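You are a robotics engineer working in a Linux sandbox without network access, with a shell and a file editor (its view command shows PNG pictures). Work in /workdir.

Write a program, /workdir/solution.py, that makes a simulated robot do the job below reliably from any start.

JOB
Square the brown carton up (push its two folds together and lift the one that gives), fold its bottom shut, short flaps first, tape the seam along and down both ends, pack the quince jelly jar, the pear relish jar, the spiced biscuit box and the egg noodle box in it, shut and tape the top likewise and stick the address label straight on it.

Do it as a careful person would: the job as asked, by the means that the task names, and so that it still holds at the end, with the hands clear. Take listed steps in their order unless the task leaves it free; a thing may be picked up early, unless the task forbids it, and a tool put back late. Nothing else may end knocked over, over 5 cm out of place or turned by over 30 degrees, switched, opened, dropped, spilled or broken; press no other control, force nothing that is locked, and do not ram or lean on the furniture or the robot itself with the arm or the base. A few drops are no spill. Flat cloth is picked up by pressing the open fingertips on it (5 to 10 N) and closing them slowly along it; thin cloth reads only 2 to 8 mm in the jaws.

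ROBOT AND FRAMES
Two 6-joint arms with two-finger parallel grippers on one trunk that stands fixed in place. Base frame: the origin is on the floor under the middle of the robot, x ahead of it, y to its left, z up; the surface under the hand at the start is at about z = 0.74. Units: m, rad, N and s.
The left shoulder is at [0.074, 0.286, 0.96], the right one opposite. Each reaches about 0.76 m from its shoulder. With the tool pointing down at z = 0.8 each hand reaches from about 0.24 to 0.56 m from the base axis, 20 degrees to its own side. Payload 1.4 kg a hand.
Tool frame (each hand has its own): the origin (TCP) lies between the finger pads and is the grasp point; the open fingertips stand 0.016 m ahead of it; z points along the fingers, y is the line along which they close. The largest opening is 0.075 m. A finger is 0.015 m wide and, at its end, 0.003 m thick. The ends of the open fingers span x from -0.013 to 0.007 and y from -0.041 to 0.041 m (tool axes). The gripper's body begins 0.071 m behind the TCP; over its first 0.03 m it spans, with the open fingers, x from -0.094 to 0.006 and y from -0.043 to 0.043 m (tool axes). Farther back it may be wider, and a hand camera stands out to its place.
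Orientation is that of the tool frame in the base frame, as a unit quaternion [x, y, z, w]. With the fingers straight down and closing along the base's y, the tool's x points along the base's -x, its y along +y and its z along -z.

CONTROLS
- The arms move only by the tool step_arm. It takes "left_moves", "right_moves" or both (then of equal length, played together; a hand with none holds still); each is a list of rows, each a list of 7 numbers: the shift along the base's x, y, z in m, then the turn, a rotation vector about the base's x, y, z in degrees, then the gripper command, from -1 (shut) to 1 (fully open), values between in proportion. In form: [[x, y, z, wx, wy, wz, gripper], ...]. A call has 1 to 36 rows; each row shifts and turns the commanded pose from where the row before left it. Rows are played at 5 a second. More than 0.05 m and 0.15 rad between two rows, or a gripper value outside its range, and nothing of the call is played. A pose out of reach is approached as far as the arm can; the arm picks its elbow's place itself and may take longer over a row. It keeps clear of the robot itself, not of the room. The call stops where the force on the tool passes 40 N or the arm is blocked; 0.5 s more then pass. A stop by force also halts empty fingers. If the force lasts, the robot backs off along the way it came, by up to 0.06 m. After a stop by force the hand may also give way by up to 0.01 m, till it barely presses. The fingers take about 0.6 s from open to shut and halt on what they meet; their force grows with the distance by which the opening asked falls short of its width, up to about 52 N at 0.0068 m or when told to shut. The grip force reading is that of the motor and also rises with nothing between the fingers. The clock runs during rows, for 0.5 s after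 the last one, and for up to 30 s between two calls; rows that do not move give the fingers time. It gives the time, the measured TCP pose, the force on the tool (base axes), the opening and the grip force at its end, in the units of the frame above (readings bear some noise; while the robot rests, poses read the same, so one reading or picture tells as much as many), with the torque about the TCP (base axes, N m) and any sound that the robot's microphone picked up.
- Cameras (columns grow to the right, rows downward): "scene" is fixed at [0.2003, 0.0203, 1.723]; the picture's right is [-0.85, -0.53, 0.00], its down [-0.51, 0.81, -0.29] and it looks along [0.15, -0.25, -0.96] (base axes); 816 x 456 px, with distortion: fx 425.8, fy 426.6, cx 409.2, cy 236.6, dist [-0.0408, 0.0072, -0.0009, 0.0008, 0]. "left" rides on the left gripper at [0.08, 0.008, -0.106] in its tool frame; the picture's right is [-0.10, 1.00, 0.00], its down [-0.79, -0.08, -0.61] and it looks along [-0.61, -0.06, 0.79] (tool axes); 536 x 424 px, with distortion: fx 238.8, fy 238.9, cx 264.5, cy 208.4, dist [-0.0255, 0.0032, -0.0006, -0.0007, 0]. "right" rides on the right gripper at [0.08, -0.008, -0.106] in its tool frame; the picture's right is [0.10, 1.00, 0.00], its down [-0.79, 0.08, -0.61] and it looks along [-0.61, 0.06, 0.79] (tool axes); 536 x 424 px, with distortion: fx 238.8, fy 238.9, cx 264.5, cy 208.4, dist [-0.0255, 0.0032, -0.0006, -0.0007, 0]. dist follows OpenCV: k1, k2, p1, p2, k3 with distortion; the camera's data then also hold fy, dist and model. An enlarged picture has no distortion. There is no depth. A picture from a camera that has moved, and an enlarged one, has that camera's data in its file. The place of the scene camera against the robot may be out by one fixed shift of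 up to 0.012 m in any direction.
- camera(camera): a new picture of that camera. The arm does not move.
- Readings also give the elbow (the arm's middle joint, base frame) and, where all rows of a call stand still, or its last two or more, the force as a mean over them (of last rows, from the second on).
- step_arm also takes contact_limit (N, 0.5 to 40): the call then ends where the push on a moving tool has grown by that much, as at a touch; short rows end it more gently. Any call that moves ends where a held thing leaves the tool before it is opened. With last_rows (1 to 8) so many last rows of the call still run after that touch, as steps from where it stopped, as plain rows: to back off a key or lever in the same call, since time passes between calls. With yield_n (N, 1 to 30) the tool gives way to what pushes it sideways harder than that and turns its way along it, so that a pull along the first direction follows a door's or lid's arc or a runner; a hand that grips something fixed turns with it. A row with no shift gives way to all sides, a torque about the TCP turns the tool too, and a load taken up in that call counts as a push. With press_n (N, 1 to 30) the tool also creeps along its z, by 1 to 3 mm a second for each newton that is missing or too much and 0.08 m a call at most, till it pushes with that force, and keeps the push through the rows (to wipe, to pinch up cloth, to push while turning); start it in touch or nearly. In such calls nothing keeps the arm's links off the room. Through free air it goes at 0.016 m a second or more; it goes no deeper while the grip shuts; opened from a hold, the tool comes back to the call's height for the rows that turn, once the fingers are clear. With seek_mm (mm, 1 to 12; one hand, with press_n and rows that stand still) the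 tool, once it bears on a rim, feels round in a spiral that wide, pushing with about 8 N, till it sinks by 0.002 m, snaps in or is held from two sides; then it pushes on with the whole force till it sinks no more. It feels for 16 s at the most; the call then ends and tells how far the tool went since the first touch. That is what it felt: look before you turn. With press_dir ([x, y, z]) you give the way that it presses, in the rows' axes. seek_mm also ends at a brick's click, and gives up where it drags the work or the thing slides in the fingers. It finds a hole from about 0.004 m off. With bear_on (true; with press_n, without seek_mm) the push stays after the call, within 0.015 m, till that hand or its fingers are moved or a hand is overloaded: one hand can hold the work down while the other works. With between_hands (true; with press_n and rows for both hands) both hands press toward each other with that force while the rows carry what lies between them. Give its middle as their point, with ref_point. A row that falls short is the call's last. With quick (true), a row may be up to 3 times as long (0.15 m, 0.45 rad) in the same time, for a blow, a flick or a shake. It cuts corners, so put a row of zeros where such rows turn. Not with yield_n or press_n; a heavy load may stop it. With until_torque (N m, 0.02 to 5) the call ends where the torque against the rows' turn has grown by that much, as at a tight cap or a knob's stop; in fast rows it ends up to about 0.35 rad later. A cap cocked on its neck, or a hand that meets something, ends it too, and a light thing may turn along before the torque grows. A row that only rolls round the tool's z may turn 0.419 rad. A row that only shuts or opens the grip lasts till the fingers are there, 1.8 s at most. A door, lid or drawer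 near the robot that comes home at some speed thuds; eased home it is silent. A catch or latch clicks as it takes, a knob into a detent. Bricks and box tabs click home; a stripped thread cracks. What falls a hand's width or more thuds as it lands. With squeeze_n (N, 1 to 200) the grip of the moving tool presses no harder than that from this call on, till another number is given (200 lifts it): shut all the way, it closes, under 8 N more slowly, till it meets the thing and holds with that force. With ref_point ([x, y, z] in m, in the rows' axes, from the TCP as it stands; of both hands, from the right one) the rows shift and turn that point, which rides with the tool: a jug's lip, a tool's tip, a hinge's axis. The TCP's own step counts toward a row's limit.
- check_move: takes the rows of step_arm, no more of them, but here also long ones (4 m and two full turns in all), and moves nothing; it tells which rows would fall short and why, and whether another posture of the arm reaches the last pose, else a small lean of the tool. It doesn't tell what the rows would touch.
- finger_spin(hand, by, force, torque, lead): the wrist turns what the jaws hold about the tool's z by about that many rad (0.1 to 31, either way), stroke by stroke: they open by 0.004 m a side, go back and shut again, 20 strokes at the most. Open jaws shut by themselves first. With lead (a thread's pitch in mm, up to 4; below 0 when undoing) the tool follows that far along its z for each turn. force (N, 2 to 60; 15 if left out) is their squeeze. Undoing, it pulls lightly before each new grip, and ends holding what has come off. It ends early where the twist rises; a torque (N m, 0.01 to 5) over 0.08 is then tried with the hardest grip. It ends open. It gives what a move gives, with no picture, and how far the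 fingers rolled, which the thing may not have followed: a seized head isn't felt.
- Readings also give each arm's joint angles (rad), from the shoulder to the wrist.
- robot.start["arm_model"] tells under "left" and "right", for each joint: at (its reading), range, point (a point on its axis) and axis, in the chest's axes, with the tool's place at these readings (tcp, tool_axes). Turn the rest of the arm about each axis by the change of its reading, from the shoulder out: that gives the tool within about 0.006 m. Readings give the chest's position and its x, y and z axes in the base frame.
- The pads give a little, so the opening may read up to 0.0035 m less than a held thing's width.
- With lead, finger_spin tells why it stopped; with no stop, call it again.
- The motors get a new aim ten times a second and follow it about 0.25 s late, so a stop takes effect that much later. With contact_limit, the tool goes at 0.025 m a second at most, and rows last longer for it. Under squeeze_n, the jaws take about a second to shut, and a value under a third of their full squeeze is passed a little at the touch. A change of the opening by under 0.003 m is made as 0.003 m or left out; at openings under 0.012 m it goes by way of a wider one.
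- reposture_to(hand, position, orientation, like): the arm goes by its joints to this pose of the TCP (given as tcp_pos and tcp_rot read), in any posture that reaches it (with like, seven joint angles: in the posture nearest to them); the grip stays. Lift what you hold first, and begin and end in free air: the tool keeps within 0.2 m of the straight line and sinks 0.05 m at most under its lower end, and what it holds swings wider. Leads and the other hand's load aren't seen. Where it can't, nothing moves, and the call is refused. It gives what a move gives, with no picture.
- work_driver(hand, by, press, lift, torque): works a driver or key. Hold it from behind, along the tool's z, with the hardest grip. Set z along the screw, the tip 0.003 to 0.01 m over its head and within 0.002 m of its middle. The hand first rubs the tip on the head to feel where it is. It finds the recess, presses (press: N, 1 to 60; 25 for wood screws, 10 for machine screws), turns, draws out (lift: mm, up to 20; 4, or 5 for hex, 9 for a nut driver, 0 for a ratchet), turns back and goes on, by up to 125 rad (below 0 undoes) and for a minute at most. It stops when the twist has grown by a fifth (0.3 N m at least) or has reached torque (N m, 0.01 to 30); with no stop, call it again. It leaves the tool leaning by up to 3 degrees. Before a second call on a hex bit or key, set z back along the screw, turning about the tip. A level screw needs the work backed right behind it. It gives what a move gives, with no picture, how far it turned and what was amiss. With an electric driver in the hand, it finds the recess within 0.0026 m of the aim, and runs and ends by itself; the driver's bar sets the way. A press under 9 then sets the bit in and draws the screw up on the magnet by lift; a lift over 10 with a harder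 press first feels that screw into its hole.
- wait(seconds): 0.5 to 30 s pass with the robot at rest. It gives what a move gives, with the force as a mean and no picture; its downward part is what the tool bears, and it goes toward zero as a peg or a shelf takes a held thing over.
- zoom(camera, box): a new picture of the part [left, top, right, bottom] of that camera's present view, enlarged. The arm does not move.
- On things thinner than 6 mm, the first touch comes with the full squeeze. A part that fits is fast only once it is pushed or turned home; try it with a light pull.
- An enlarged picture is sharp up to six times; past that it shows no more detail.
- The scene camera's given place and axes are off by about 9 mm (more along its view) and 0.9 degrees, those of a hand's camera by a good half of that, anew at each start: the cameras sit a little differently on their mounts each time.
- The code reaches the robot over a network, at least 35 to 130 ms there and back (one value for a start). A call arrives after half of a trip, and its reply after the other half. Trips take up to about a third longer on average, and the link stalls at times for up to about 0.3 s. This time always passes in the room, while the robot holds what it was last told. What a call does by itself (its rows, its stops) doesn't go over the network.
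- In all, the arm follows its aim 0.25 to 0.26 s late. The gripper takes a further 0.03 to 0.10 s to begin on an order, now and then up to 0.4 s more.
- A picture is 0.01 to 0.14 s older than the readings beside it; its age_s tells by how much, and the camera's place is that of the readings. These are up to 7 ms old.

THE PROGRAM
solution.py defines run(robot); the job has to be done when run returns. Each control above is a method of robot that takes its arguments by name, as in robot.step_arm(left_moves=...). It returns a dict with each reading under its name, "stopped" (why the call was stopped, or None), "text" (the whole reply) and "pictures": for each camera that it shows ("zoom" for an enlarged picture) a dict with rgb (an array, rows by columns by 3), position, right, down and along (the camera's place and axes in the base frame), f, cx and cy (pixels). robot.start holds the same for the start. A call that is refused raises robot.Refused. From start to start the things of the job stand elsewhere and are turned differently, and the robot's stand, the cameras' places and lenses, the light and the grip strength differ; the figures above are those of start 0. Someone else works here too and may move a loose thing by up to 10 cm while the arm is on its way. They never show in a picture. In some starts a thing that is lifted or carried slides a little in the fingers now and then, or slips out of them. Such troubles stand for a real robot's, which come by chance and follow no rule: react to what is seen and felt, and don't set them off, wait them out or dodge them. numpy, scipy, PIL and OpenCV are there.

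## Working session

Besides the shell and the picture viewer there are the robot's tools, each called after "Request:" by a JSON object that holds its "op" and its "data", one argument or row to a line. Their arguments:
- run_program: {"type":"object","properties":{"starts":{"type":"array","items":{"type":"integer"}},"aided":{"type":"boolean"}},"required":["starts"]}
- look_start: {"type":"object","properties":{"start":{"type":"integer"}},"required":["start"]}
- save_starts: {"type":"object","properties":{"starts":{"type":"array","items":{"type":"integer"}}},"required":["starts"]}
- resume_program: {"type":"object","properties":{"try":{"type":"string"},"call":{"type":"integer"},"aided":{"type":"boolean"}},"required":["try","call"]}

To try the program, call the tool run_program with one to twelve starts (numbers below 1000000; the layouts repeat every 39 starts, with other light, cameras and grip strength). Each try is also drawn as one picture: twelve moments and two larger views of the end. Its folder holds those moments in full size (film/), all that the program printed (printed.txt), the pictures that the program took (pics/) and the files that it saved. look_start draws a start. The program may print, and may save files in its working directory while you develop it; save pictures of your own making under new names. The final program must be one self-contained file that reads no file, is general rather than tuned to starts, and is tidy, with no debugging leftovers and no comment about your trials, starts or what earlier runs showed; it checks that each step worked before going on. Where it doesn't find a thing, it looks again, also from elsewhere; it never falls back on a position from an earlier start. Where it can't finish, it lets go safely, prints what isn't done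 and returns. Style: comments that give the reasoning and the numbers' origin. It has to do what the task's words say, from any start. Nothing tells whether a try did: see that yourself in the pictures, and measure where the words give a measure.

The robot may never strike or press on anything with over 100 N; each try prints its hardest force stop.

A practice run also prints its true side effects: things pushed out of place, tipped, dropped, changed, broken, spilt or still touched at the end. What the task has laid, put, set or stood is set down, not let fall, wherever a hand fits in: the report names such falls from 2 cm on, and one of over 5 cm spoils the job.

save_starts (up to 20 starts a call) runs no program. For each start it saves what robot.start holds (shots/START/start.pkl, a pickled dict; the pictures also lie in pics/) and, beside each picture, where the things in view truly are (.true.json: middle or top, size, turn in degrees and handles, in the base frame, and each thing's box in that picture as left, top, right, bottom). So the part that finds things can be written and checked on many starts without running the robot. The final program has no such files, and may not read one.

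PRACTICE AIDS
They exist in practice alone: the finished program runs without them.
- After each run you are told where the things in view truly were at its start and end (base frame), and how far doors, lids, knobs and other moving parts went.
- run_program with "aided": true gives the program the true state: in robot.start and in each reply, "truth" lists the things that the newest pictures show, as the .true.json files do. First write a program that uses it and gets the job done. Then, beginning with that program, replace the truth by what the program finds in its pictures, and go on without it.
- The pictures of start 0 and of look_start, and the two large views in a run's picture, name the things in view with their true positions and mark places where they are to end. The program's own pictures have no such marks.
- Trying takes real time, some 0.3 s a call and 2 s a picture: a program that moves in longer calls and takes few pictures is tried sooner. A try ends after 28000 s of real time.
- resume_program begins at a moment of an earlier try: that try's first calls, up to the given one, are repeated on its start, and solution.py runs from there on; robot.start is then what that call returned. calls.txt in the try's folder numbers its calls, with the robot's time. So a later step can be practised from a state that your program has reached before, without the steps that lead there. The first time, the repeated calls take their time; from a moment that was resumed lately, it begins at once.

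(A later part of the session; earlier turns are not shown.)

Request:
{"op": "run_program", "data": {
  "starts": [8,15,6,31,0,21,3,28]
}}

```text
start 8: the program ran to its end; ended at 701 s after 518 calls; force stops 1, the hardest at 40 N; side effects: none; picture: runs/058_start8/film.png
truly, at the start (base frame, m): brown carton middle [0.522, -0.212, 0.742], turned -67.0 degrees; quince jelly jar middle [0.372, 0.089, 0.782], turned -90.0 degrees; brown carton inside top [0.481, -0.229, 0.811], turned -67.0 degrees; pear relish jar middle [0.372, -0.007, 0.782], turned -90.0 degrees; spiced biscuit box middle [0.457, 0.094, 0.776], turned -90.0 degrees; egg noodle box middle [0.458, -0.016, 0.781], turned -89.0 degrees; address label middle [0.577, 0.043, 0.823], turned -89.0 degrees; brown carton left bottom flap middle [0.436, -0.218, 0.748], turned to 0.0 degrees (shut 90.0, open 0.0); brown carton front bottom flap middle [0.443, -0.245, 0.742], turned to 0.0 degrees (shut 90.0, open 0.0); parts board middle [0.502, 0.042, 0.744], turned -89.0 degrees; brown carton left wall middle [0.511, -0.186, 0.748], turned to 2.0 degrees (shut 90.0, open 0.0); brown carton back bottom flap middle [0.497, -0.369, 0.75], turned to 0.0 degrees (shut 90.0, open 0.0); label feeder middle [0.603, 0.043, 0.785], turned -89.0 degrees; brown carton back wall middle [0.575, -0.335, 0.75], turned to 178.0 degrees (shut 90.0, open 0.0); brown carton left top flap middle [0.585, -0.154, 0.748], turned to 0.0 degrees (shut 90.0, open 0.0); brown carton front top flap middle [0.6, -0.178, 0.742], turned to 0.0 degrees (shut 90.0, open 0.0)
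truly, at the end (base frame, m): brown carton middle [0.522, -0.212, 0.742], turned -67.0 degrees; quince jelly jar middle [0.372, 0.089, 0.782], turned -90.0 degrees; brown carton inside top [0.481, -0.229, 0.811], turned -67.0 degrees; pear relish jar middle [0.372, -0.007, 0.782], turned -90.0 degrees; spiced biscuit box middle [0.457, 0.094, 0.776], turned -90.0 degrees; egg noodle box middle [0.458, -0.016, 0.781], turned -89.0 degrees; address label middle [0.577, 0.043, 0.823], turned -89.0 degrees; brown carton back bottom flap middle [0.497, -0.369, 0.75], turned to 0.0 degrees (shut 90.0, open 0.0); brown carton right bottom flap middle [0.511, -0.393, 0.744], turned to -0.0 degrees (shut 90.0, open 0.0); brown carton front bottom flap middle [0.443, -0.245, 0.742], turned to 0.0 degrees (shut 90.0, open 0.0)
truly, parts that move: brown carton left bottom flap turns from 90 (shut) to 0 (open) degrees: 0 at the start, 0 to 0 on the way, 0 at the end; brown carton front bottom flap turns from 90 (shut) to 0 (open) degrees: 0 at the start, 0 to 0 on the way, 0 at the end; brown carton left wall turns from 90 (shut) to 0 (open) degrees: 2 at the start, 2 to 2 on the way, 2 at the end; brown carton back bottom flap turns from 90 (shut) to 0 (open) degrees: 0 at the start, 0 to 0 on the way, 0 at the end; brown carton back wall turns from 90 (shut) to 0 (open) degrees: 178 at the start, 178 to 178 on the way, 178 at the end; brown carton left top flap turns from 90 (shut) to 0 (open) degrees: 0 at the start, 0 to 0 on the way, 0 at the end; brown carton front top flap turns from 90 (shut) to 0 (open) degrees: 0 at the start, 0 to 0 on the way, 0 at the end; brown carton back top flap turns from 90 (shut) to 0 (open) degrees: 0 at the start, 0 to 0 on the way, 0 at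 the end
staged [ 0.03 -0.07] [ 0.49  -0.732 24.36 ] 0.74
take_gun: stopped in row 6 (right hand): the held thing left the tool; the commanded pose is now the measured one
  recovered
dropped at row 5 from [ 0.444 -0.604  0.835] tilt 17 (taken at [ 0.436 -0.626] 31) [ 0.459 -0.617 49.761] 0.748
take_gun: stopped in row 7 (right hand): the held thing left the tool; the commanded pose is now the measured one
  recovered
staging: the right hand has no room to work
take_gun: the right hand cannot reach [ 0.43 -0.68  0.82]
take_gun: stopped in row 15 (right hand): the force on the tool passed its limit at 40 N (the readings are from after the stop); the commanded pose is now the measured one
  recovered
dropped at row 9 from [ 0.447 -0.584  0.869] tilt 35 (taken at [ 0.461 -0.624] 38) [ 0.457 -0.591 48.233] 0.748
  recovered
returned True
call 518 t=701

start 15: the program ran to its end; ended at 810 s after 592 calls; force stops 0; side effects: none; picture: runs/058_start15/film.png
truly, at the start (base frame, m): quince jelly jar middle [0.368, 0.026, 0.782], turned -92.0 degrees; brown carton inside top [0.397, -0.269, 0.811], turned -87.0 degrees; pear relish jar middle [0.365, -0.07, 0.782], turned -92.0 degrees; spiced biscuit box middle [0.453, 0.027, 0.776], turned -92.0 degrees; egg noodle box middle [0.449, -0.083, 0.781], turned -92.0 degrees; address label middle [0.571, -0.029, 0.823], turned -92.0 degrees; brown carton left bottom flap middle [0.359, -0.243, 0.748], turned to 0.0 degrees (shut 90.0, open 0.0); brown carton front bottom flap middle [0.357, -0.271, 0.742], turned to 0.0 degrees (shut 90.0, open 0.0); brown carton back bottom flap middle [0.364, -0.406, 0.75], turned to 0.0 degrees (shut 90.0, open 0.0); brown carton left wall middle [0.44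, -0.239, 0.748], turned to 2.0 degrees (shut 90.0, open 0.0); brown carton back wall middle [0.449, -0.401, 0.75], turned to 178.0 degrees (shut 90.0, open 0.0); brown carton left top flap middle [0.521, -0.235, 0.748], turned to 0.0 degrees (shut 90.0, open 0.0); brown carton front top flap middle [0.527, -0.262, 0.742], turned to 0.0 degrees (shut 90.0, open 0.0); brown carton back top flap middle [0.533, -0.397, 0.75], turned to 0.0 degrees (shut 90.0, open 0.0); parts board middle [0.496, -0.027, 0.744], turned -92.0 degrees; blue tape gun middle [0.473, -0.591, 0.777], turned 11.0 degrees
truly, at the end (base frame, m): brown carton middle [0.442, -0.267, 0.742], turned -87.0 degrees; quince jelly jar middle [0.368, 0.026, 0.782], turned -92.0 degrees; brown carton inside top [0.397, -0.269, 0.811], turned -87.0 degrees; pear relish jar middle [0.365, -0.07, 0.782], turned -92.0 degrees; spiced biscuit box middle [0.453, 0.027, 0.776], turned -92.0 degrees; egg noodle box middle [0.449, -0.083, 0.781], turned -92.0 degrees; address label middle [0.571, -0.029, 0.823], turned -92.0 degrees; brown carton back bottom flap middle [0.364, -0.406, 0.75], turned to 0.0 degrees (shut 90.0, open 0.0); brown carton back wall middle [0.449, -0.401, 0.75], turned to 178.0 degrees (shut 90.0, open 0.0); brown carton front bottom flap middle [0.357, -0.271, 0.742], turned to 0.0 degrees (shut 90.0, open 0.0); blue tape gun middle [0.472, -0.591, 0.777], turned 10.0 degrees; brown carton left bottom flap middle [0.359, -0.243, 0.748], turned to 0.0 degrees (shut 90.0, open 0.0); parts board middle [0.476, -0.587, 0.744], turned -80.0 degrees
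truly, parts that move: brown carton left bottom flap turns from 90 (shut) to 0 (open) degrees: 0 at the start, 0 to 0 on the way, 0 at the end; brown carton front bottom flap turns from 90 (shut) to 0 (open) degrees: 0 at the start, 0 to 0 on the way, 0 at the end; brown carton back bottom flap turns from 90 (shut) to 0 (open) degrees: 0 at the start, 0 to 0 on the way, 0 at the end; brown carton left wall turns from 90 (shut) to 0 (open) degrees: 2 at the start, 2 to 2 on the way, 2 at the end; brown carton back wall turns from 90 (shut) to 0 (open) degrees: 178 at the start, 178 to 178 on the way, 178 at the end; brown carton left top flap turns from 90 (shut) to 0 (open) degrees: 0 at the start, 0 to 0 on the way, 0 at the end; brown carton front top flap turns from 90 (shut) to 0 (open) degrees: 0 at the start, 0 to 0 on the way, 0 at the end; brown carton back top flap turns from 90 (shut) to 0 (open) degrees: 0 at the start, 0 to 0 on the way, 0 at the end
staged [ 0.05 -0.1 ] [ 0.425 -0.772 19.182] 0.74
  recovered
dropped at row 8 from [ 0.427 -0.615  0.859] tilt 32 (taken at [ 0.405 -0.631] 30) [ 0.486 -0.68  89.687] 0.74
  recovered
staged [ 0.07 -0.1 ] [ 0.474 -0.767 12.87 ] 0.74
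  recovered
dropped at row 6 from [ 0.417 -0.625  0.842] tilt 23 (taken at [ 0.402 -0.636] 29) [ 0.459 -0.718 47.578] 0.74
take_gun: stopped in row 7 (right hand): the held thing left the tool; the commanded pose is now the measured one
  recovered
returned True
call 592 t=810

start 6: the program ran to its end; ended at 842 s after 680 calls; force stops 0; side effects: none; picture: runs/058_start6/film.png
truly, at the start (base frame, m): quince jelly jar middle [0.663, 0.072, 0.782], turned 99.0 degrees; brown carton inside top [0.451, -0.146, 0.811], turned -93.0 degrees; pear relish jar middle [0.649, 0.167, 0.782], turned 99.0 degrees; spiced biscuit box middle [0.58, 0.055, 0.776], turned 99.0 degrees; egg noodle box middle [0.563, 0.163, 0.781], turned 99.0 degrees; address label middle [0.454, 0.088, 0.823], turned 99.0 degrees; label feeder middle [0.428, 0.084, 0.785], turned 99.0 degrees; brown carton left bottom flap middle [0.416, -0.117, 0.748], turned to 0.0 degrees (shut 90.0, open 0.0); brown carton front bottom flap middle [0.411, -0.144, 0.742], turned to 0.0 degrees (shut 90.0, open 0.0); parts board middle [0.528, 0.099, 0.744], turned 99.0 degrees; brown carton back bottom flap middle [0.404, -0.279, 0.75], turned to 0.0 degrees (shut 90.0, open 0.0); brown carton left wall middle [0.497, -0.121, 0.748], turned to 2.0 degrees (shut 90.0, open 0.0); brown carton right bottom flap middle [0.407, -0.307, 0.744], turned to -0.0 degrees (shut 90.0, open 0.0); brown carton back wall middle [0.489, -0.283, 0.75], turned to 178.0 degrees (shut 90.0, open 0.0); brown carton right wall middle [0.488, -0.311, 0.744], turned to 2.0 degrees (shut 90.0, open 0.0); brown carton left top flap middle [0.578, -0.125, 0.748], turned to 0.0 degrees (shut 90.0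, open 0.0)
truly, at the end (base frame, m): quince jelly jar middle [0.663, 0.072, 0.782], turned 99.0 degrees; brown carton inside top [0.446, -0.144, 0.811], turned -89.0 degrees; pear relish jar middle [0.649, 0.167, 0.782], turned 99.0 degrees; spiced biscuit box middle [0.58, 0.055, 0.776], turned 99.0 degrees; egg noodle box middle [0.563, 0.163, 0.781], turned 99.0 degrees; address label middle [0.454, 0.088, 0.823], turned 99.0 degrees; brown carton right bottom flap middle [0.411, -0.307, 0.744], turned to 0.0 degrees (shut 90.0, open 0.0); brown carton back bottom flap middle [0.407, -0.279, 0.75], turned to 0.1 degrees (shut 90.0, open 0.0); blue tape gun middle [0.518, -0.476, 0.777], turned -3.0 degrees; parts board middle [0.528, -0.476, 0.744], turned -93.0 degrees; brown carton right wall middle [0.492, -0.306, 0.744], turned to 2.0 degrees (shut 90.0, open 0.0)
truly, parts that move: brown carton left bottom flap turns from 90 (shut) to 0 (open) degrees: 0 at the start, 0 to 0.1 on the way, 0.1 at the end; brown carton front bottom flap turns from 90 (shut) to 0 (open) degrees: 0 at the start, 0 to 0 on the way, 0 at the end; brown carton back bottom flap turns from 90 (shut) to 0 (open) degrees: 0 at the start, 0 to 0.1 on the way, 0.1 at the end; brown carton left wall turns from 90 (shut) to 0 (open) degrees: 2 at the start, 2 to 2 on the way, 2 at the end; brown carton right bottom flap turns from 90 (shut) to 0 (open) degrees: -0 at the start, -0 to -0 on the way, 0 at the end; brown carton back wall turns from 90 (shut) to 0 (open) degrees: 178 at the start, 178 to 178 on the way, 178 at the end; brown carton right wall turns from 90 (shut) to 0 (open) degrees: 2 at the start, 2 to 2 on the way, 2 at the end; brown carton left top flap turns from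 90 (shut) to 0 (open) degrees: 0 at the start, 0 to 0.1 on the way, 0.1 at the end
staged [ 0.05 -0.06] [ 0.502 -0.598 28.386] 0.74
  recovered
dropped at row 10 from [ 0.448 -0.487  0.878] tilt 43 (taken at [ 0.424 -0.511] 43) [  0.487  -0.514 101.152] 0.748
take_gun: stopped in row 7 (right hand): the held thing left the tool; the commanded pose is now the measured one
  recovered
staged [ 0.08 -0.11] [ 0.511 -0.645 14.977] 0.74
  recovered
dropped at row 8 from [ 0.444 -0.491  0.861] tilt 33 (taken at [ 0.427 -0.509] 43) [ 0.514 -0.535 78.55 ] 0.748
take_gun: stopped in row 7 (right hand): the held thing left the tool; the commanded pose is now the measured one
take_gun: stopped in row 7 (right hand): the held thing left the tool; the commanded pose is now the measured one
take_gun: the right hand cannot reach [ 0.52 -0.59  0.82]
take_gun: the right hand cannot reach [ 0.52 -0.59  0.82]
take_gun: stopped in row 7 (right hand): the held thing left the tool; the commanded pose is now the measured one
  recovered
returned True
call 680 t=842

start 31: the program ran to its end; ended at 803 s after 648 calls; force stops 0; side effects: none; picture: runs/058_start31/film.png
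truly, at the start (base frame, m): brown carton middle [0.457, -0.05, 0.742], turned -122.0 degrees; quince jelly jar middle [0.36, 0.264, 0.782], turned -96.0 degrees; brown carton inside top [0.419, -0.026, 0.811], turned -122.0 degrees; pear relish jar middle [0.35, 0.169, 0.782], turned -96.0 degrees; spiced biscuit box middle [0.445, 0.259, 0.776], turned -96.0 degrees; egg noodle box middle [0.434, 0.15, 0.781], turned -96.0 degrees; address label middle [0.559, 0.196, 0.823], turned -96.0 degrees; brown carton back bottom flap middle [0.313, -0.119, 0.75], turned to 0.0 degrees (shut 90.0, open 0.0); brown carton front bottom flap middle [0.385, -0.005, 0.742], turned to 0.0 degrees (shut 90.0, open 0.0); brown carton left bottom flap middle [0.403, 0.016, 0.748], turned to 0.0 degrees (shut 90.0, open 0.0); parts board middle [0.485, 0.203, 0.744], turned -96.0 degrees; brown carton back wall middle [0.385, -0.164, 0.75], turned to 178.0 degrees (shut 90.0, open 0.0); brown carton left wall middle [0.471, -0.027, 0.748], turned to 2.0 degrees (shut 90.0, open 0.0); label feeder middle [0.585, 0.193, 0.785], turned -96.0 degrees; brown carton back top flap middle [0.457, -0.21, 0.75], turned to 0.0 degrees (shut 90.0, open 0.0); brown carton front top flap middle [0.529, -0.096, 0.742], turned to 0.0 degrees (shut 90.0, open 0.0)
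truly, at the end (base frame, m): brown carton middle [0.461, -0.048, 0.742], turned -127.0 degrees; quince jelly jar middle [0.36, 0.264, 0.782], turned -96.0 degrees; brown carton inside top [0.425, -0.022, 0.811], turned -127.0 degrees; pear relish jar middle [0.35, 0.169, 0.782], turned -96.0 degrees; spiced biscuit box middle [0.445, 0.259, 0.776], turned -96.0 degrees; egg noodle box middle [0.434, 0.15, 0.781], turned -96.0 degrees; address label middle [0.559, 0.196, 0.823], turned -96.0 degrees; blue tape gun middle [0.477, -0.496, 0.795], turned 90.0 degrees; parts board middle [0.471, -0.42, 0.744], turned -85.0 degrees
truly, parts that move: brown carton back bottom flap turns from 90 (shut) to 0 (open) degrees: 0 at the start, 0 to 0.1 on the way, 0.1 at the end; brown carton front bottom flap turns from 90 (shut) to 0 (open) degrees: 0 at the start, 0 to 0.3 on the way, 0.3 at the end; brown carton left bottom flap turns from 90 (shut) to 0 (open) degrees: 0 at the start, 0 to 0.1 on the way, 0.1 at the end; brown carton back wall turns from 90 (shut) to 0 (open) degrees: 178 at the start, 178 to 178 on the way, 178 at the end; brown carton left wall turns from 90 (shut) to 0 (open) degrees: 2 at the start, 2 to 2 on the way, 2 at the end; brown carton back top flap turns from 90 (shut) to 0 (open) degrees: 0 at the start, 0 to 0.4 on the way, 0.4 at the end; brown carton front top flap turns from 90 (shut) to 0 (open) degrees: 0 at the start, 0 to 0 on the way, 0 at the end; brown carton left top flap turns from 90 (shut) to 0 (open) degrees: 0 at the start, 0 to 0.2 on the way, 0.2 at the end
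staged [ 0.07 -0.06] [ 0.545 -0.53  41.091] 0.74
  recovered
dropped at row 10 from [ 0.44  -0.419  0.888] tilt 46 (taken at [ 0.406 -0.447] 44) [  0.486  -0.433 108.676] 0.748
  recovered
staging: the right hand has no room to work
  recovered
staging: the tape gun is not to be seen
take_gun: the tape gun is not to be seen
take_gun: the tape gun is not to be seen
take_gun: the tape gun is not to be seen
take_gun: the tape gun is not to be seen
take_gun: the tape gun is not to be seen
take_gun: the tape gun is not to be seen
  FAILED
return_gun: the tape gun is not to be seen
return_gun: the tape gun is not to be seen
return_gun: the tape gun is not to be seen
return_gun: the tape gun is not to be seen
return_gun: the tape gun is not to be seen
return_gun: the tape gun is not to be seen
returned False
call 648 t=802

start 0: the program ran to its end; ended at 698 s after 525 calls; force stops 0; side effects: none; picture: runs/058_start0/film.png
truly, at the start (base frame, m): brown carton middle [0.398, -0.234, 0.742], turned -84.0 degrees; quince jelly jar middle [0.303, 0.07, 0.782], turned -88.0 degrees; brown carton inside top [0.354, -0.238, 0.811], turned -84.0 degrees; pear relish jar middle [0.306, -0.026, 0.782], turned -88.0 degrees; spiced biscuit box middle [0.388, 0.077, 0.776], turned -88.0 degrees; egg noodle box middle [0.391, -0.033, 0.781], turned -88.0 degrees; address label middle [0.509, 0.029, 0.823], turned -88.0 degrees; brown carton left bottom flap middle [0.315, -0.215, 0.748], turned to 0.0 degrees (shut 90.0, open 0.0); brown carton front bottom flap middle [0.314, -0.243, 0.742], turned to 0.0 degrees (shut 90.0, open 0.0); brown carton left wall middle [0.395, -0.206, 0.748], turned to 2.0 degrees (shut 90.0, open 0.0); parts board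 middle [0.434, 0.026, 0.744], turned -88.0 degrees; brown carton back bottom flap middle [0.328, -0.377, 0.75], turned to 0.0 degrees (shut 90.0, open 0.0); brown carton back wall middle [0.413, -0.368, 0.75], turned to 178.0 degrees (shut 90.0, open 0.0); brown carton left top flap middle [0.476, -0.198, 0.748], turned to 0.0 degrees (shut 90.0, open 0.0); brown carton front top flap middle [0.483, -0.225, 0.742], turned to 0.0 degrees (shut 90.0, open 0.0); label feeder middle [0.535, 0.029, 0.785], turned -88.0 degrees
truly, at the end (base frame, m): brown carton middle [0.398, -0.234, 0.742], turned -84.0 degrees; quince jelly jar middle [0.303, 0.07, 0.782], turned -88.0 degrees; brown carton inside top [0.354, -0.238, 0.811], turned -84.0 degrees; pear relish jar middle [0.306, -0.026, 0.782], turned -88.0 degrees; spiced biscuit box middle [0.388, 0.077, 0.776], turned -88.0 degrees; egg noodle box middle [0.391, -0.033, 0.781], turned -88.0 degrees; address label middle [0.509, 0.029, 0.823], turned -88.0 degrees; brown carton back bottom flap middle [0.328, -0.377, 0.75], turned to 0.0 degrees (shut 90.0, open 0.0); blue tape gun middle [0.427, -0.59, 0.777], turned 1.0 degrees; brown carton back wall middle [0.413, -0.368, 0.75], turned to 178.0 degrees (shut 90.0, open 0.0); parts board middle [0.429, -0.589, 0.744], turned -89.0 degrees; brown carton front bottom flap middle [0.314, -0.243, 0.742], turned to 0.0 degrees (shut 90.0, open 0.0); brown carton left bottom flap middle [0.315, -0.215, 0.748], turned to 0.0 degrees (shut 90.0, open 0.0); brown carton back top flap middle [0.497, -0.359, 0.75], turned to 0.0 degrees (shut 90.0, open 0.0); brown carton left wall middle [0.395, -0.206, 0.748], turned to 2.0 degrees (shut 90.0, open 0.0)
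truly, parts that move: brown carton left bottom flap turns from 90 (shut) to 0 (open) degrees: 0 at the start, 0 to 0 on the way, 0 at the end; brown carton front bottom flap turns from 90 (shut) to 0 (open) degrees: 0 at the start, 0 to 0 on the way, 0 at the end; brown carton left wall turns from 90 (shut) to 0 (open) degrees: 2 at the start, 2 to 2 on the way, 2 at the end; brown carton back bottom flap turns from 90 (shut) to 0 (open) degrees: 0 at the start, 0 to 0 on the way, 0 at the end; brown carton back wall turns from 90 (shut) to 0 (open) degrees: 178 at the start, 178 to 178 on the way, 178 at the end; brown carton left top flap turns from 90 (shut) to 0 (open) degrees: 0 at the start, 0 to 0 on the way, 0 at the end; brown carton front top flap turns from 90 (shut) to 0 (open) degrees: 0 at the start, 0 to 0 on the way, 0 at the end; brown carton back top flap turns from 90 (shut) to 0 (open) degrees: 0 at the start, 0 to 0 on the way, 0 at the end
staged [ 0.05 -0.08] [ 0.42  -0.744 29.538] 0.74
take_gun: stopped in row 7 (right hand): the held thing left the tool; the commanded pose is now the measured one
  recovered
staging: stopped in row 5 (right hand): the held thing left the tool; the commanded pose is now the measured one
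  recovered
staged [ 0.06 -0.1 ] [ 0.431 -0.759 17.376] 0.74
  recovered
dropped at row 5 from [ 0.363 -0.605  0.834] tilt 19 (taken at [ 0.334 -0.622] 30) [ 0.403 -0.68  34.528] 0.74
take_gun: stopped in row 7 (right hand): the held thing left the tool; the commanded pose is now the measured one
  recovered
returned True
call 525 t=698

start 21: the program ran to its end; ended at 556 s after 421 calls; force stops 0; side effects: none; picture: runs/058_start21/film.png
truly, at the start (base frame, m): brown carton middle [0.4, -0.099, 0.742], turned -85.0 degrees; quince jelly jar middle [0.3, 0.178, 0.782], turned -86.0 degrees; brown carton inside top [0.355, -0.102, 0.811], turned -85.0 degrees; pear relish jar middle [0.307, 0.082, 0.782], turned -86.0 degrees; spiced biscuit box middle [0.385, 0.187, 0.776], turned -86.0 degrees; egg noodle box middle [0.392, 0.077, 0.781], turned -86.0 degrees; address label middle [0.508, 0.143, 0.823], turned -86.0 degrees; parts board middle [0.433, 0.138, 0.744], turned -86.0 degrees; brown carton left bottom flap middle [0.317, -0.078, 0.748], turned to 0.0 degrees (shut 90.0, open 0.0); brown carton front bottom flap middle [0.315, -0.106, 0.742], turned to 0.0 degrees (shut 90.0, open 0.0); label feeder middle [0.534, 0.145, 0.785], turned -86.0 degrees; brown carton back bottom flap middle [0.327, -0.24, 0.75], turned to 0.0 degrees (shut 90.0, open 0.0); brown carton left wall middle [0.398, -0.071, 0.748], turned to 2.0 degrees (shut 90.0, open 0.0); brown carton back wall middle [0.411, -0.233, 0.75], turned to 178.0 degrees (shut 90.0, open 0.0); brown carton left top flap middle [0.478, -0.064, 0.748], turned to 0.0 degrees (shut 90.0, open 0.0); brown carton front top flap middle [0.485, -0.091, 0.742], turned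 to 0.0 degrees (shut 90.0, open 0.0)
truly, at the end (base frame, m): brown carton middle [0.4, -0.099, 0.742], turned -85.0 degrees; quince jelly jar middle [0.3, 0.178, 0.782], turned -86.0 degrees; brown carton inside top [0.355, -0.102, 0.811], turned -85.0 degrees; pear relish jar middle [0.307, 0.082, 0.782], turned -86.0 degrees; spiced biscuit box middle [0.385, 0.187, 0.776], turned -86.0 degrees; egg noodle box middle [0.392, 0.077, 0.781], turned -86.0 degrees; address label middle [0.508, 0.143, 0.823], turned -86.0 degrees; blue tape gun middle [0.422, -0.499, 0.777], turned 8.0 degrees; parts board middle [0.421, -0.484, 0.744], turned -78.0 degrees; brown carton right bottom flap middle [0.333, -0.268, 0.744], turned to -0.0 degrees (shut 90.0, open 0.0); brown carton back bottom flap middle [0.327, -0.24, 0.75], turned to 0.0 degrees (shut 90.0, open 0.0); brown carton right wall middle [0.414, -0.261, 0.744], turned to 2.0 degrees (shut 90.0, open 0.0); brown carton back wall middle [0.411, -0.233, 0.75], turned to 178.0 degrees (shut 90.0, open 0.0)
truly, parts that move: brown carton left bottom flap turns from 90 (shut) to 0 (open) degrees: 0 at the start, 0 to 0 on the way, 0 at the end; brown carton front bottom flap turns from 90 (shut) to 0 (open) degrees: 0 at the start, 0 to 0 on the way, 0 at the end; brown carton back bottom flap turns from 90 (shut) to 0 (open) degrees: 0 at the start, 0 to 0 on the way, 0 at the end; brown carton left wall turns from 90 (shut) to 0 (open) degrees: 2 at the start, 2 to 2 on the way, 2 at the end; brown carton back wall turns from 90 (shut) to 0 (open) degrees: 178 at the start, 178 to 178 on the way, 178 at the end; brown carton left top flap turns from 90 (shut) to 0 (open) degrees: 0 at the start, 0 to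 0 on the way, 0 at the end; brown carton front top flap turns from 90 (shut) to 0 (open) degrees: 0 at the start, 0 to 0 on the way, 0 at the end; brown carton back top flap turns from 90 (shut) to 0 (open) degrees: 0 at the start, 0 to 0 on the way, 0 at the end
staged [ 0.06 -0.09] [ 0.393 -0.644 16.106] 0.74
  recovered
dropped at row 9 from [ 0.457 -0.494  0.871] tilt 40 (taken at [ 0.449 -0.522] 44) [ 0.492 -0.474 60.017] 0.748
  recovered
staged [ 0.09 -0.07] [ 0.606 -0.547 65.689] 0.74
  recovered
dropped at row 5 from [ 0.351 -0.523  0.834] tilt 20 (taken at [ 0.323 -0.535] 24) [ 0.364 -0.617 47.003] 0.74
  recovered
returned True
call 421 t=556

start 3: the program ran to its end; ended at 699 s after 509 calls; force stops 0; side effects: none; picture: runs/058_start3/film.png
truly, at the start (base frame, m): quince jelly jar middle [0.306, 0.101, 0.782], turned -90.0 degrees; brown carton inside top [0.377, -0.218, 0.811], turned -82.0 degrees; pear relish jar middle [0.306, 0.005, 0.782], turned -90.0 degrees; spiced biscuit box middle [0.391, 0.105, 0.776], turned -90.0 degrees; egg noodle box middle [0.391, -0.005, 0.781], turned -90.0 degrees; address label middle [0.511, 0.052, 0.823], turned -90.0 degrees; brown carton left bottom flap middle [0.337, -0.196, 0.748], turned to 0.0 degrees (shut 90.0, open 0.0); brown carton front bottom flap middle [0.337, -0.224, 0.742], turned to 0.0 degrees (shut 90.0, open 0.0); brown carton left wall middle [0.418, -0.185, 0.748], turned to 2.0 degrees (shut 90.0, open 0.0); brown carton back bottom flap middle [0.355, -0.357, 0.75], turned to 0.0 degrees (shut 90.0, open 0.0); brown carton back wall middle [0.44, -0.346, 0.75], turned to 178.0 degrees (shut 90.0, open 0.0); brown carton left top flap middle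 [0.498, -0.174, 0.748], turned to 0.0 degrees (shut 90.0, open 0.0); brown carton front top flap middle [0.506, -0.201, 0.742], turned to 0.0 degrees (shut 90.0, open 0.0); brown carton back top flap middle [0.524, -0.335, 0.75], turned to 0.0 degrees (shut 90.0, open 0.0); parts board middle [0.436, 0.053, 0.744], turned -90.0 degrees; label feeder middle [0.537, 0.052, 0.785], turned -90.0 degrees
truly, at the end (base frame, m): brown carton middle [0.415, -0.206, 0.742], turned -80.0 degrees; quince jelly jar middle [0.306, 0.101, 0.782], turned -90.0 degrees; brown carton inside top [0.371, -0.214, 0.811], turned -80.0 degrees; pear relish jar middle [0.306, 0.005, 0.782], turned -90.0 degrees; spiced biscuit box middle [0.391, 0.105, 0.776], turned -90.0 degrees; egg noodle box middle [0.391, -0.005, 0.781], turned -90.0 degrees; address label middle [0.511, 0.052, 0.823], turned -90.0 degrees; brown carton back bottom flap middle [0.356, -0.354, 0.75], turned to 0.0 degrees (shut 90.0, open 0.0); blue tape gun middle [0.433, -0.556, 0.777], turned -9.0 degrees; parts board middle [0.433, -0.553, 0.744], turned -97.0 degrees; brown carton back wall middle [0.439, -0.339, 0.75], turned to 178.0 degrees (shut 90.0, open 0.0); brown carton front bottom flap middle [0.332, -0.222, 0.742], turned to 0.0 degrees (shut 90.0, open 0.0); brown carton left bottom flap middle [0.33, -0.194, 0.748], turned to 0.0 degrees (shut 90.0, open 0.0)
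truly, parts that move: brown carton left bottom flap turns from 90 (shut) to 0 (open) degrees: 0 at the start, 0 to 0 on the way, 0 at the end; brown carton front bottom flap turns from 90 (shut) to 0 (open) degrees: 0 at the start, 0 to 0 on the way, 0 at the end; brown carton left wall turns from 90 (shut) to 0 (open) degrees: 2 at the start, 2 to 2 on the way, 2 at the end; brown carton back bottom flap turns from 90 (shut) to 0 (open) degrees: 0 at the start, 0 to 0 on the way, 0 at the end; brown carton back wall turns from 90 (shut) to 0 (open) degrees: 178 at the start, 178 to 178 on the way, 178 at the end; brown carton left top flap turns from 90 (shut) to 0 (open) degrees: 0 at the start, 0 to 0 on the way, 0 at the end; brown carton front top flap turns from 90 (shut) to 0 (open) degrees: 0 at the start, 0 to 0 on the way, 0 at the end; brown carton back top flap turns from 90 (shut) to 0 (open) degrees: 0 at the start, 0 to 0 on the way, 0 at the end
staged [ 0.06 -0.05] [ 0.41  -0.671 28.347] 0.74
  recovered
dropped at row 11 from [ 0.393 -0.535  0.882] tilt 45 (taken at [ 0.334 -0.566] 18) [ 0.437 -0.589 69.791] 0.748
  recovered
staged [ 0.04 -0.12] [ 0.481 -0.733 10.443] 0.74
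take_gun: stopped in row 7 (right hand): the held thing left the tool; the commanded pose is now the measured one
  recovered
dropped at row 10 from [ 0.448 -0.536  0.881] tilt 43 (taken at [ 0.428 -0.58 ] 35) [ 0.489 -0.566 82.341] 0.748
take_gun: stopped in row 7 (right hand): the held thing left the tool; the commanded pose is now the measured one
  recovered
returned True
call 509 t=699

start 28: the program ran to its end; ended at 670 s after 489 calls; force stops 0; side effects: none; picture: runs/058_start28/film.png
truly, at the start (base frame, m): quince jelly jar middle [0.365, 0.137, 0.782], turned -95.0 degrees; brown carton inside top [0.434, -0.153, 0.811], turned -115.0 degrees; pear relish jar middle [0.358, 0.042, 0.782], turned -95.0 degrees; spiced biscuit box middle [0.45, 0.135, 0.776], turned -95.0 degrees; egg noodle box middle [0.442, 0.025, 0.781], turned -95.0 degrees; address label middle [0.566, 0.073, 0.823], turned -95.0 degrees; brown carton back bottom flap middle [0.342, -0.259, 0.75], turned to 0.0 degrees (shut 90.0, open 0.0); brown carton back wall middle [0.419, -0.294, 0.75], turned to 178.0 degrees (shut 90.0, open 0.0); brown carton front bottom flap middle [0.398, -0.136, 0.742], turned to 0.0 degrees (shut 90.0, open 0.0); brown carton left bottom flap middle [0.413, -0.113, 0.748], turned to 0.0 degrees (shut 90.0, open 0.0); brown carton left wall middle [0.486, -0.146, 0.748], turned to 2.0 degrees (shut 90.0, open 0.0); brown carton back top flap middle [0.496, -0.33, 0.75], turned to 0.0 degrees (shut 90.0, open 0.0); brown carton front top flap middle [0.552, -0.207, 0.742], turned to 0.0 degrees (shut 90.0, open 0.0); brown carton left top flap middle [0.56, -0.18, 0.748], turned to 0.0 degrees (shut 90.0, open 0.0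); blue tape gun middle [0.475, -0.551, 0.777], turned -11.0 degrees; parts board middle [0.491, 0.079, 0.744], turned -95.0 degrees
truly, at the end (base frame, m): brown carton middle [0.475, -0.171, 0.742], turned -115.0 degrees; quince jelly jar middle [0.365, 0.137, 0.782], turned -95.0 degrees; brown carton inside top [0.434, -0.153, 0.811], turned -115.0 degrees; pear relish jar middle [0.358, 0.042, 0.782], turned -95.0 degrees; spiced biscuit box middle [0.45, 0.135, 0.776], turned -95.0 degrees; egg noodle box middle [0.442, 0.025, 0.781], turned -95.0 degrees; address label middle [0.566, 0.073, 0.823], turned -95.0 degrees; brown carton right bottom flap middle [0.334, -0.286, 0.744], turned to -0.0 degrees (shut 90.0, open 0.0); brown carton back bottom flap middle [0.342, -0.259, 0.75], turned to 0.0 degrees (shut 90.0, open 0.0); brown carton right wall middle [0.407, -0.319, 0.744], turned to 2.0 degrees (shut 90.0, open 0.0); blue tape gun middle [0.474, -0.549, 0.777], turned -9.0 degrees; brown carton back wall middle [0.419, -0.294, 0.75], turned to 178.0 degrees (shut 90.0, open 0.0); parts board middle [0.476, -0.551, 0.744], turned -101.0 degrees; brown carton right top flap middle [0.481, -0.353, 0.744], turned to -0.0 degrees (shut 90.0, open 0.0); brown carton back top flap middle [0.496, -0.33, 0.75], turned to 0.0 degrees (shut 90.0, open 0.0)
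truly, parts that move: brown carton back bottom flap turns from 90 (shut) to 0 (open) degrees: 0 at the start, 0 to 0 on the way, 0 at the end; brown carton back wall turns from 90 (shut) to 0 (open) degrees: 178 at the start, 178 to 178 on the way, 178 at the end; brown carton front bottom flap turns from 90 (shut) to 0 (open) degrees: 0 at the start, 0 to 0 on the way, 0 at the end; brown carton left bottom flap turns from 90 (shut) to 0 (open) degrees: 0 at the start, 0 to 0 on the way, 0 at the end; brown carton left wall turns from 90 (shut) to 0 (open) degrees: 2 at the start, 2 to 2 on the way, 2 at the end; brown carton back top flap turns from 90 (shut) to 0 (open) degrees: 0 at the start, 0 to 0 on the way, 0 at the end; brown carton front top flap turns from 90 (shut) to 0 (open) degrees: 0 at the start, 0 to 0 on the way, 0 at the end; brown carton left top flap turns from 90 (shut) to 0 (open) degrees: 0 at the start, 0 to 0 on the way, 0 at the end
take_gun: stopped in row 8 (right hand): the held thing left the tool; the commanded pose is now the measured one
staged [ 0.03 -0.1 ] [ 0.448 -0.714  9.653] 0.74
  recovered
staging: stopped in row 5 (right hand): the held thing left the tool; the commanded pose is now the measured one
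  recovered
staged [ 0.07 -0.09] [ 0.499 -0.719 30.345] 0.74
  recovered
dropped at row 7 from [ 0.425 -0.549  0.856] tilt 28 (taken at [ 0.407 -0.581] 35) [ 0.491 -0.571 77.859] 0.748
take_gun: stopped in row 7 (right hand): the held thing left the tool; the commanded pose is now the measured one
  recovered
returned True
call 489 t=670
```

```bash
cd /workdir && ls -la solution.py final_057.py.keep /tmp/final_057.py && ls runs | tail -25 && wc -l src/*.py
```

```text
-rw-r--r-- 1 agent agent 143213 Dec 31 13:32 /tmp/final_057.py
-rw-r--r-- 1 agent agent 143213 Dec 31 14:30 final_057.py.keep
-rw-r--r-- 1 agent agent 160022 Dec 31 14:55 solution.py
056_start85
056_start88
056_start91
056_start94
056_start98
057_start200
057_start201
057_start202
057_start203
057_start204
057_start205
057_start206
057_start207
057_start208
057_start209
057_start210
057_start211
058_start0
058_start15
058_start21
058_start28
058_start3
058_start31
058_start6
058_start8
   178 src/a_math.py
   269 src/b_rig.py
   187 src/c_calib.py
   211 src/d_space.py
   164 src/dev0.py
    58 src/dev1.py
   217 src/e_sight.py
   208 src/f_things.py
   289 src/g_shop.py
   167 src/h_square.py
   343 src/i_flaps.py
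   414 src/j_tape.py
   249 src/k_pack.py
   182 src/l_label.py
    99 src/m_job.py
   183 src/z_dev.py
  3418 total
```

```bash
cd /workdir && cat exp/gun.py && grep -n "def " src/j_tape.py src/g_shop.py
```

```text
def push_gun(shop, by):
    right, gun = shop.right, shop.gun
    def hand(R, share, gap=0.0):
        frame = gun.pose @ Pose(R=rot(Z, by * share))
        return at_point(frame @ vec(-0.125, HANDLE / 2 + 0.004 + gap - 0.0175, 0.026), R, TIP)
    leans = (lean(bearing(right, gun.pose.p) + azimuth, tilt, roll) for azimuth in (-60, -40, -20) for tilt in (25, 40, 50, 60) for roll in (-90, 0, 90))
    R = shop.choose(right, [(R, [(hand(R, 0, 0.015), 0, *gun.shapes), (hand(R, 0, 0.015) + 0.05 * Z, 0), (hand(R, 1), 0), (hand(R, 1, 0.02) + 0.06 * Z, 0)]) for R in leans],
                    shop.all(gun, shop.gun_board))
    shop.go(right, hand(R, 0, 0.015) + 0.05 * Z, grip=0)
    shop.rig.move(right, hand(R, 0, 0.015), *(hand(R, share) for share in np.linspace(0, 1, 9)), hand(R, 1, 0.02), step=0.008)
    shop.rig.move(right, right.target + 0.06 * Z)
    gun.pose = gun.pose @ Pose(R=rot(Z, by))
    shop.park(right)


def run(robot):
    global PX
    PX = Proxy(robot); shop = Shop(PX); right = shop.right
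    rng = np.random.default_rng(int(1e6 * abs(robot.start['left_tcp_pos'][0] + robot.start['right_tcp_pos'][1])))
    try:
        carry_out(shop, Shop.survey); carry_out(shop, take_gun); carry_out(shop, lay_gun_down)
        P = shop.gun.pose
        def rep(tag): print(tag, shop.gun.place.round(3) if shop.gun.pose else None, shop.gun.floor)
        for trial in range(4):
            try:
                if trial % 2:
                    take_gun(shop); row = int(rng.integers(5, 12)); real = shop.carton
                    shop.carton = Carton(work_place(shop), 0, True).but(left=90, right=90, near=90, far=90).resting()
                    try: path = find_way(right, right.goal, right.solve(gun_hand(shop, ON_END + 0.04, 0.03, END_LEAN)), [TABLE_TOP, *shop.all()], shop.mate(right))
                    finally: shop.carton = real
                    shop.rig.play({right: path[:row]}); shop.note('predrop', right.pose.p); fell = right.pose @ right.hold
                    shop.rig.play({right: [right.goal]}, grips={right: 0.05}); shop.rig.play({right: [right.goal] * 3}, grips={right: 0.05})
                    right.forget_aim(); clear_hands(shop); shop.find(shop.gun, right)
                    rep(f'dropped at row {row} from {fell.p.round(3)} tilt {math.degrees(math.acos(fell.R[2, 2])):.0f} (taken at {P.p[:2].round(3)} {heading(P.R[:, 0]):.0f})')
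                else:
                    at = P @ vec(rng.uniform(-0.02, 0.02), -rng.uniform(0.07, 0.11) - 0.02 * trial, 0); yaw = heading(P.R[:, 0]) + rng.uniform(-5, 20)
                    yaw0 = bearing(right, at) + 35
                    for _ in range(3):
                        shift_gun(shop, [level(*at[:2], yaw0, BOARD)])
                        if norm(shop.gun.pose.p[:2] - at[:2]) < 0.01: break
                    shop.find(shop.gun, right); push_gun(shop, yaw - shop.gun.place[2]); shop.find(shop.gun, right)
                    rep(f'staged {(at - P.p)[:2].round(2)}')
            except Trouble as e:
                print('staging:', e); clear_hands(shop)
            shop.note('state', shop.gun.pose.p)
            ok = carry_out(shop, take_gun); print('  recovered' if ok else '  FAILED')
            if not ok: break
            carry_out(shop, lay_gun_down); P = shop.gun.pose
        print('returned', carry_out(shop, return_gun)); carry_out(shop, park_both)
    except SystemExit: pass
    print(f'call {PX.n} t={PX.t:.0f}')
src/j_tape.py:5:def lost_load(arm):
src/j_tape.py:9:def check_load(arm):
src/j_tape.py:14:def close_on(shop, arm, thing, grip, width, squeeze):
src/j_tape.py:18:    def hand(back=0.0):
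src/j_tape.py:37:def open_from(shop, arm, thing, width):
src/j_tape.py:43:def pick_up(shop, arm, thing, grip, width, squeeze, lift, twist=0):
src/j_tape.py:63:def set_down(shop, arm, pose, above=0.05):
src/j_tape.py:89:def grasp_stations(pose, grip):
src/j_tape.py:93:def swing_gun(shop):
src/j_tape.py:100:    def swung(by):
src/j_tape.py:103:    def stations(grip, by):
src/j_tape.py:124:def shift_gun(shop, places, then=()):
src/j_tape.py:137:def take_gun(shop):
src/j_tape.py:152:def lay_gun_down(shop):
src/j_tape.py:157:def return_gun(shop):
src/j_tape.py:176:def gun_hand(shop, x, z, tilt):
src/j_tape.py:180:def roll(shop, *stations):
src/j_tape.py:192:def bring_gun(shop, x, z, tilt):
src/j_tape.py:201:def cut(shop, x, tilt):
src/j_tape.py:206:def tape_seam(shop):
src/j_tape.py:233:def brace(shop):
src/j_tape.py:253:def tape_end(shop):
src/j_tape.py:285:def choose_both(shop, options, stations):
src/j_tape.py:293:def swivel(shop, wall, by):
src/j_tape.py:300:    def state(share):
src/j_tape.py:304:    def inward(arm, share):
src/j_tape.py:307:    def hand(arm, key, share, gap=0.0):
src/j_tape.py:312:    def options(arm):
src/j_tape.py:337:def turn_to_work(shop, beyond=0):
src/j_tape.py:355:def change_ends(shop):
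src/j_tape.py:360:def lay_over(shop):
src/j_tape.py:367:    def state(share):
src/j_tape.py:372:    def hand(arm, key, share, gap=0.0):
src/j_tape.py:378:    def both(shares, gap, squeeze, press=0):
src/j_tape.py:382:    def options(arm):
src/g_shop.py:5:def lean(azimuth, tilt, roll=0):
src/g_shop.py:11:def at_point(point, R, at):
src/g_shop.py:16:def foremost(R, direction, width=0.0):
src/g_shop.py:23:def bearing(arm, point):
src/g_shop.py:27:def steps(start, end, step):
src/g_shop.py:38:    def __init__(self, robot):
src/g_shop.py:55:    def room(self, *without):
src/g_shop.py:59:    def all(self, *without):
src/g_shop.py:62:    def other(self, arm):
src/g_shop.py:65:    def mate(self, arm, pose=None, width=None):
src/g_shop.py:72:    def floor_under(self, place):
src/g_shop.py:78:    def rank(self, arm, options, boxes=None, mate=True):
src/g_shop.py:103:    def choose(self, arm, options, boxes=None, mate=True):
src/g_shop.py:109:    def go(self, arm, goal, grip=None):
src/g_shop.py:121:    def go_both(self, goal, grip):
src/g_shop.py:128:    def back_off(self, arm):
src/g_shop.py:134:        def ease(way):
src/g_shop.py:149:    def park(self, arm):
src/g_shop.py:152:    def face(self, arm, point, distance=0.2, turned=0):
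src/g_shop.py:163:    def glance(self, point, radius):
src/g_shop.py:176:    def viewpoints(self, point, arms):
src/g_shop.py:189:    def survey(self):
src/g_shop.py:217:    def front(self, y):
src/g_shop.py:221:    def find(self, thing, *arms):
src/g_shop.py:238:    def see_held(self, arm):
src/g_shop.py:242:        def slid(values):
src/g_shop.py:253:    def fit_carton(self, guess, views, shift, skew, folds):
src/g_shop.py:260:    def seek_carton(self, guesses, views, shift, skew, folds):
src/g_shop.py:273:    def see_carton(self, *arms, guesses=(), shift=0.008, skew=0.01, **folds):
src/g_shop.py:286:    def carton_moved(self, *arms, **folds):
```

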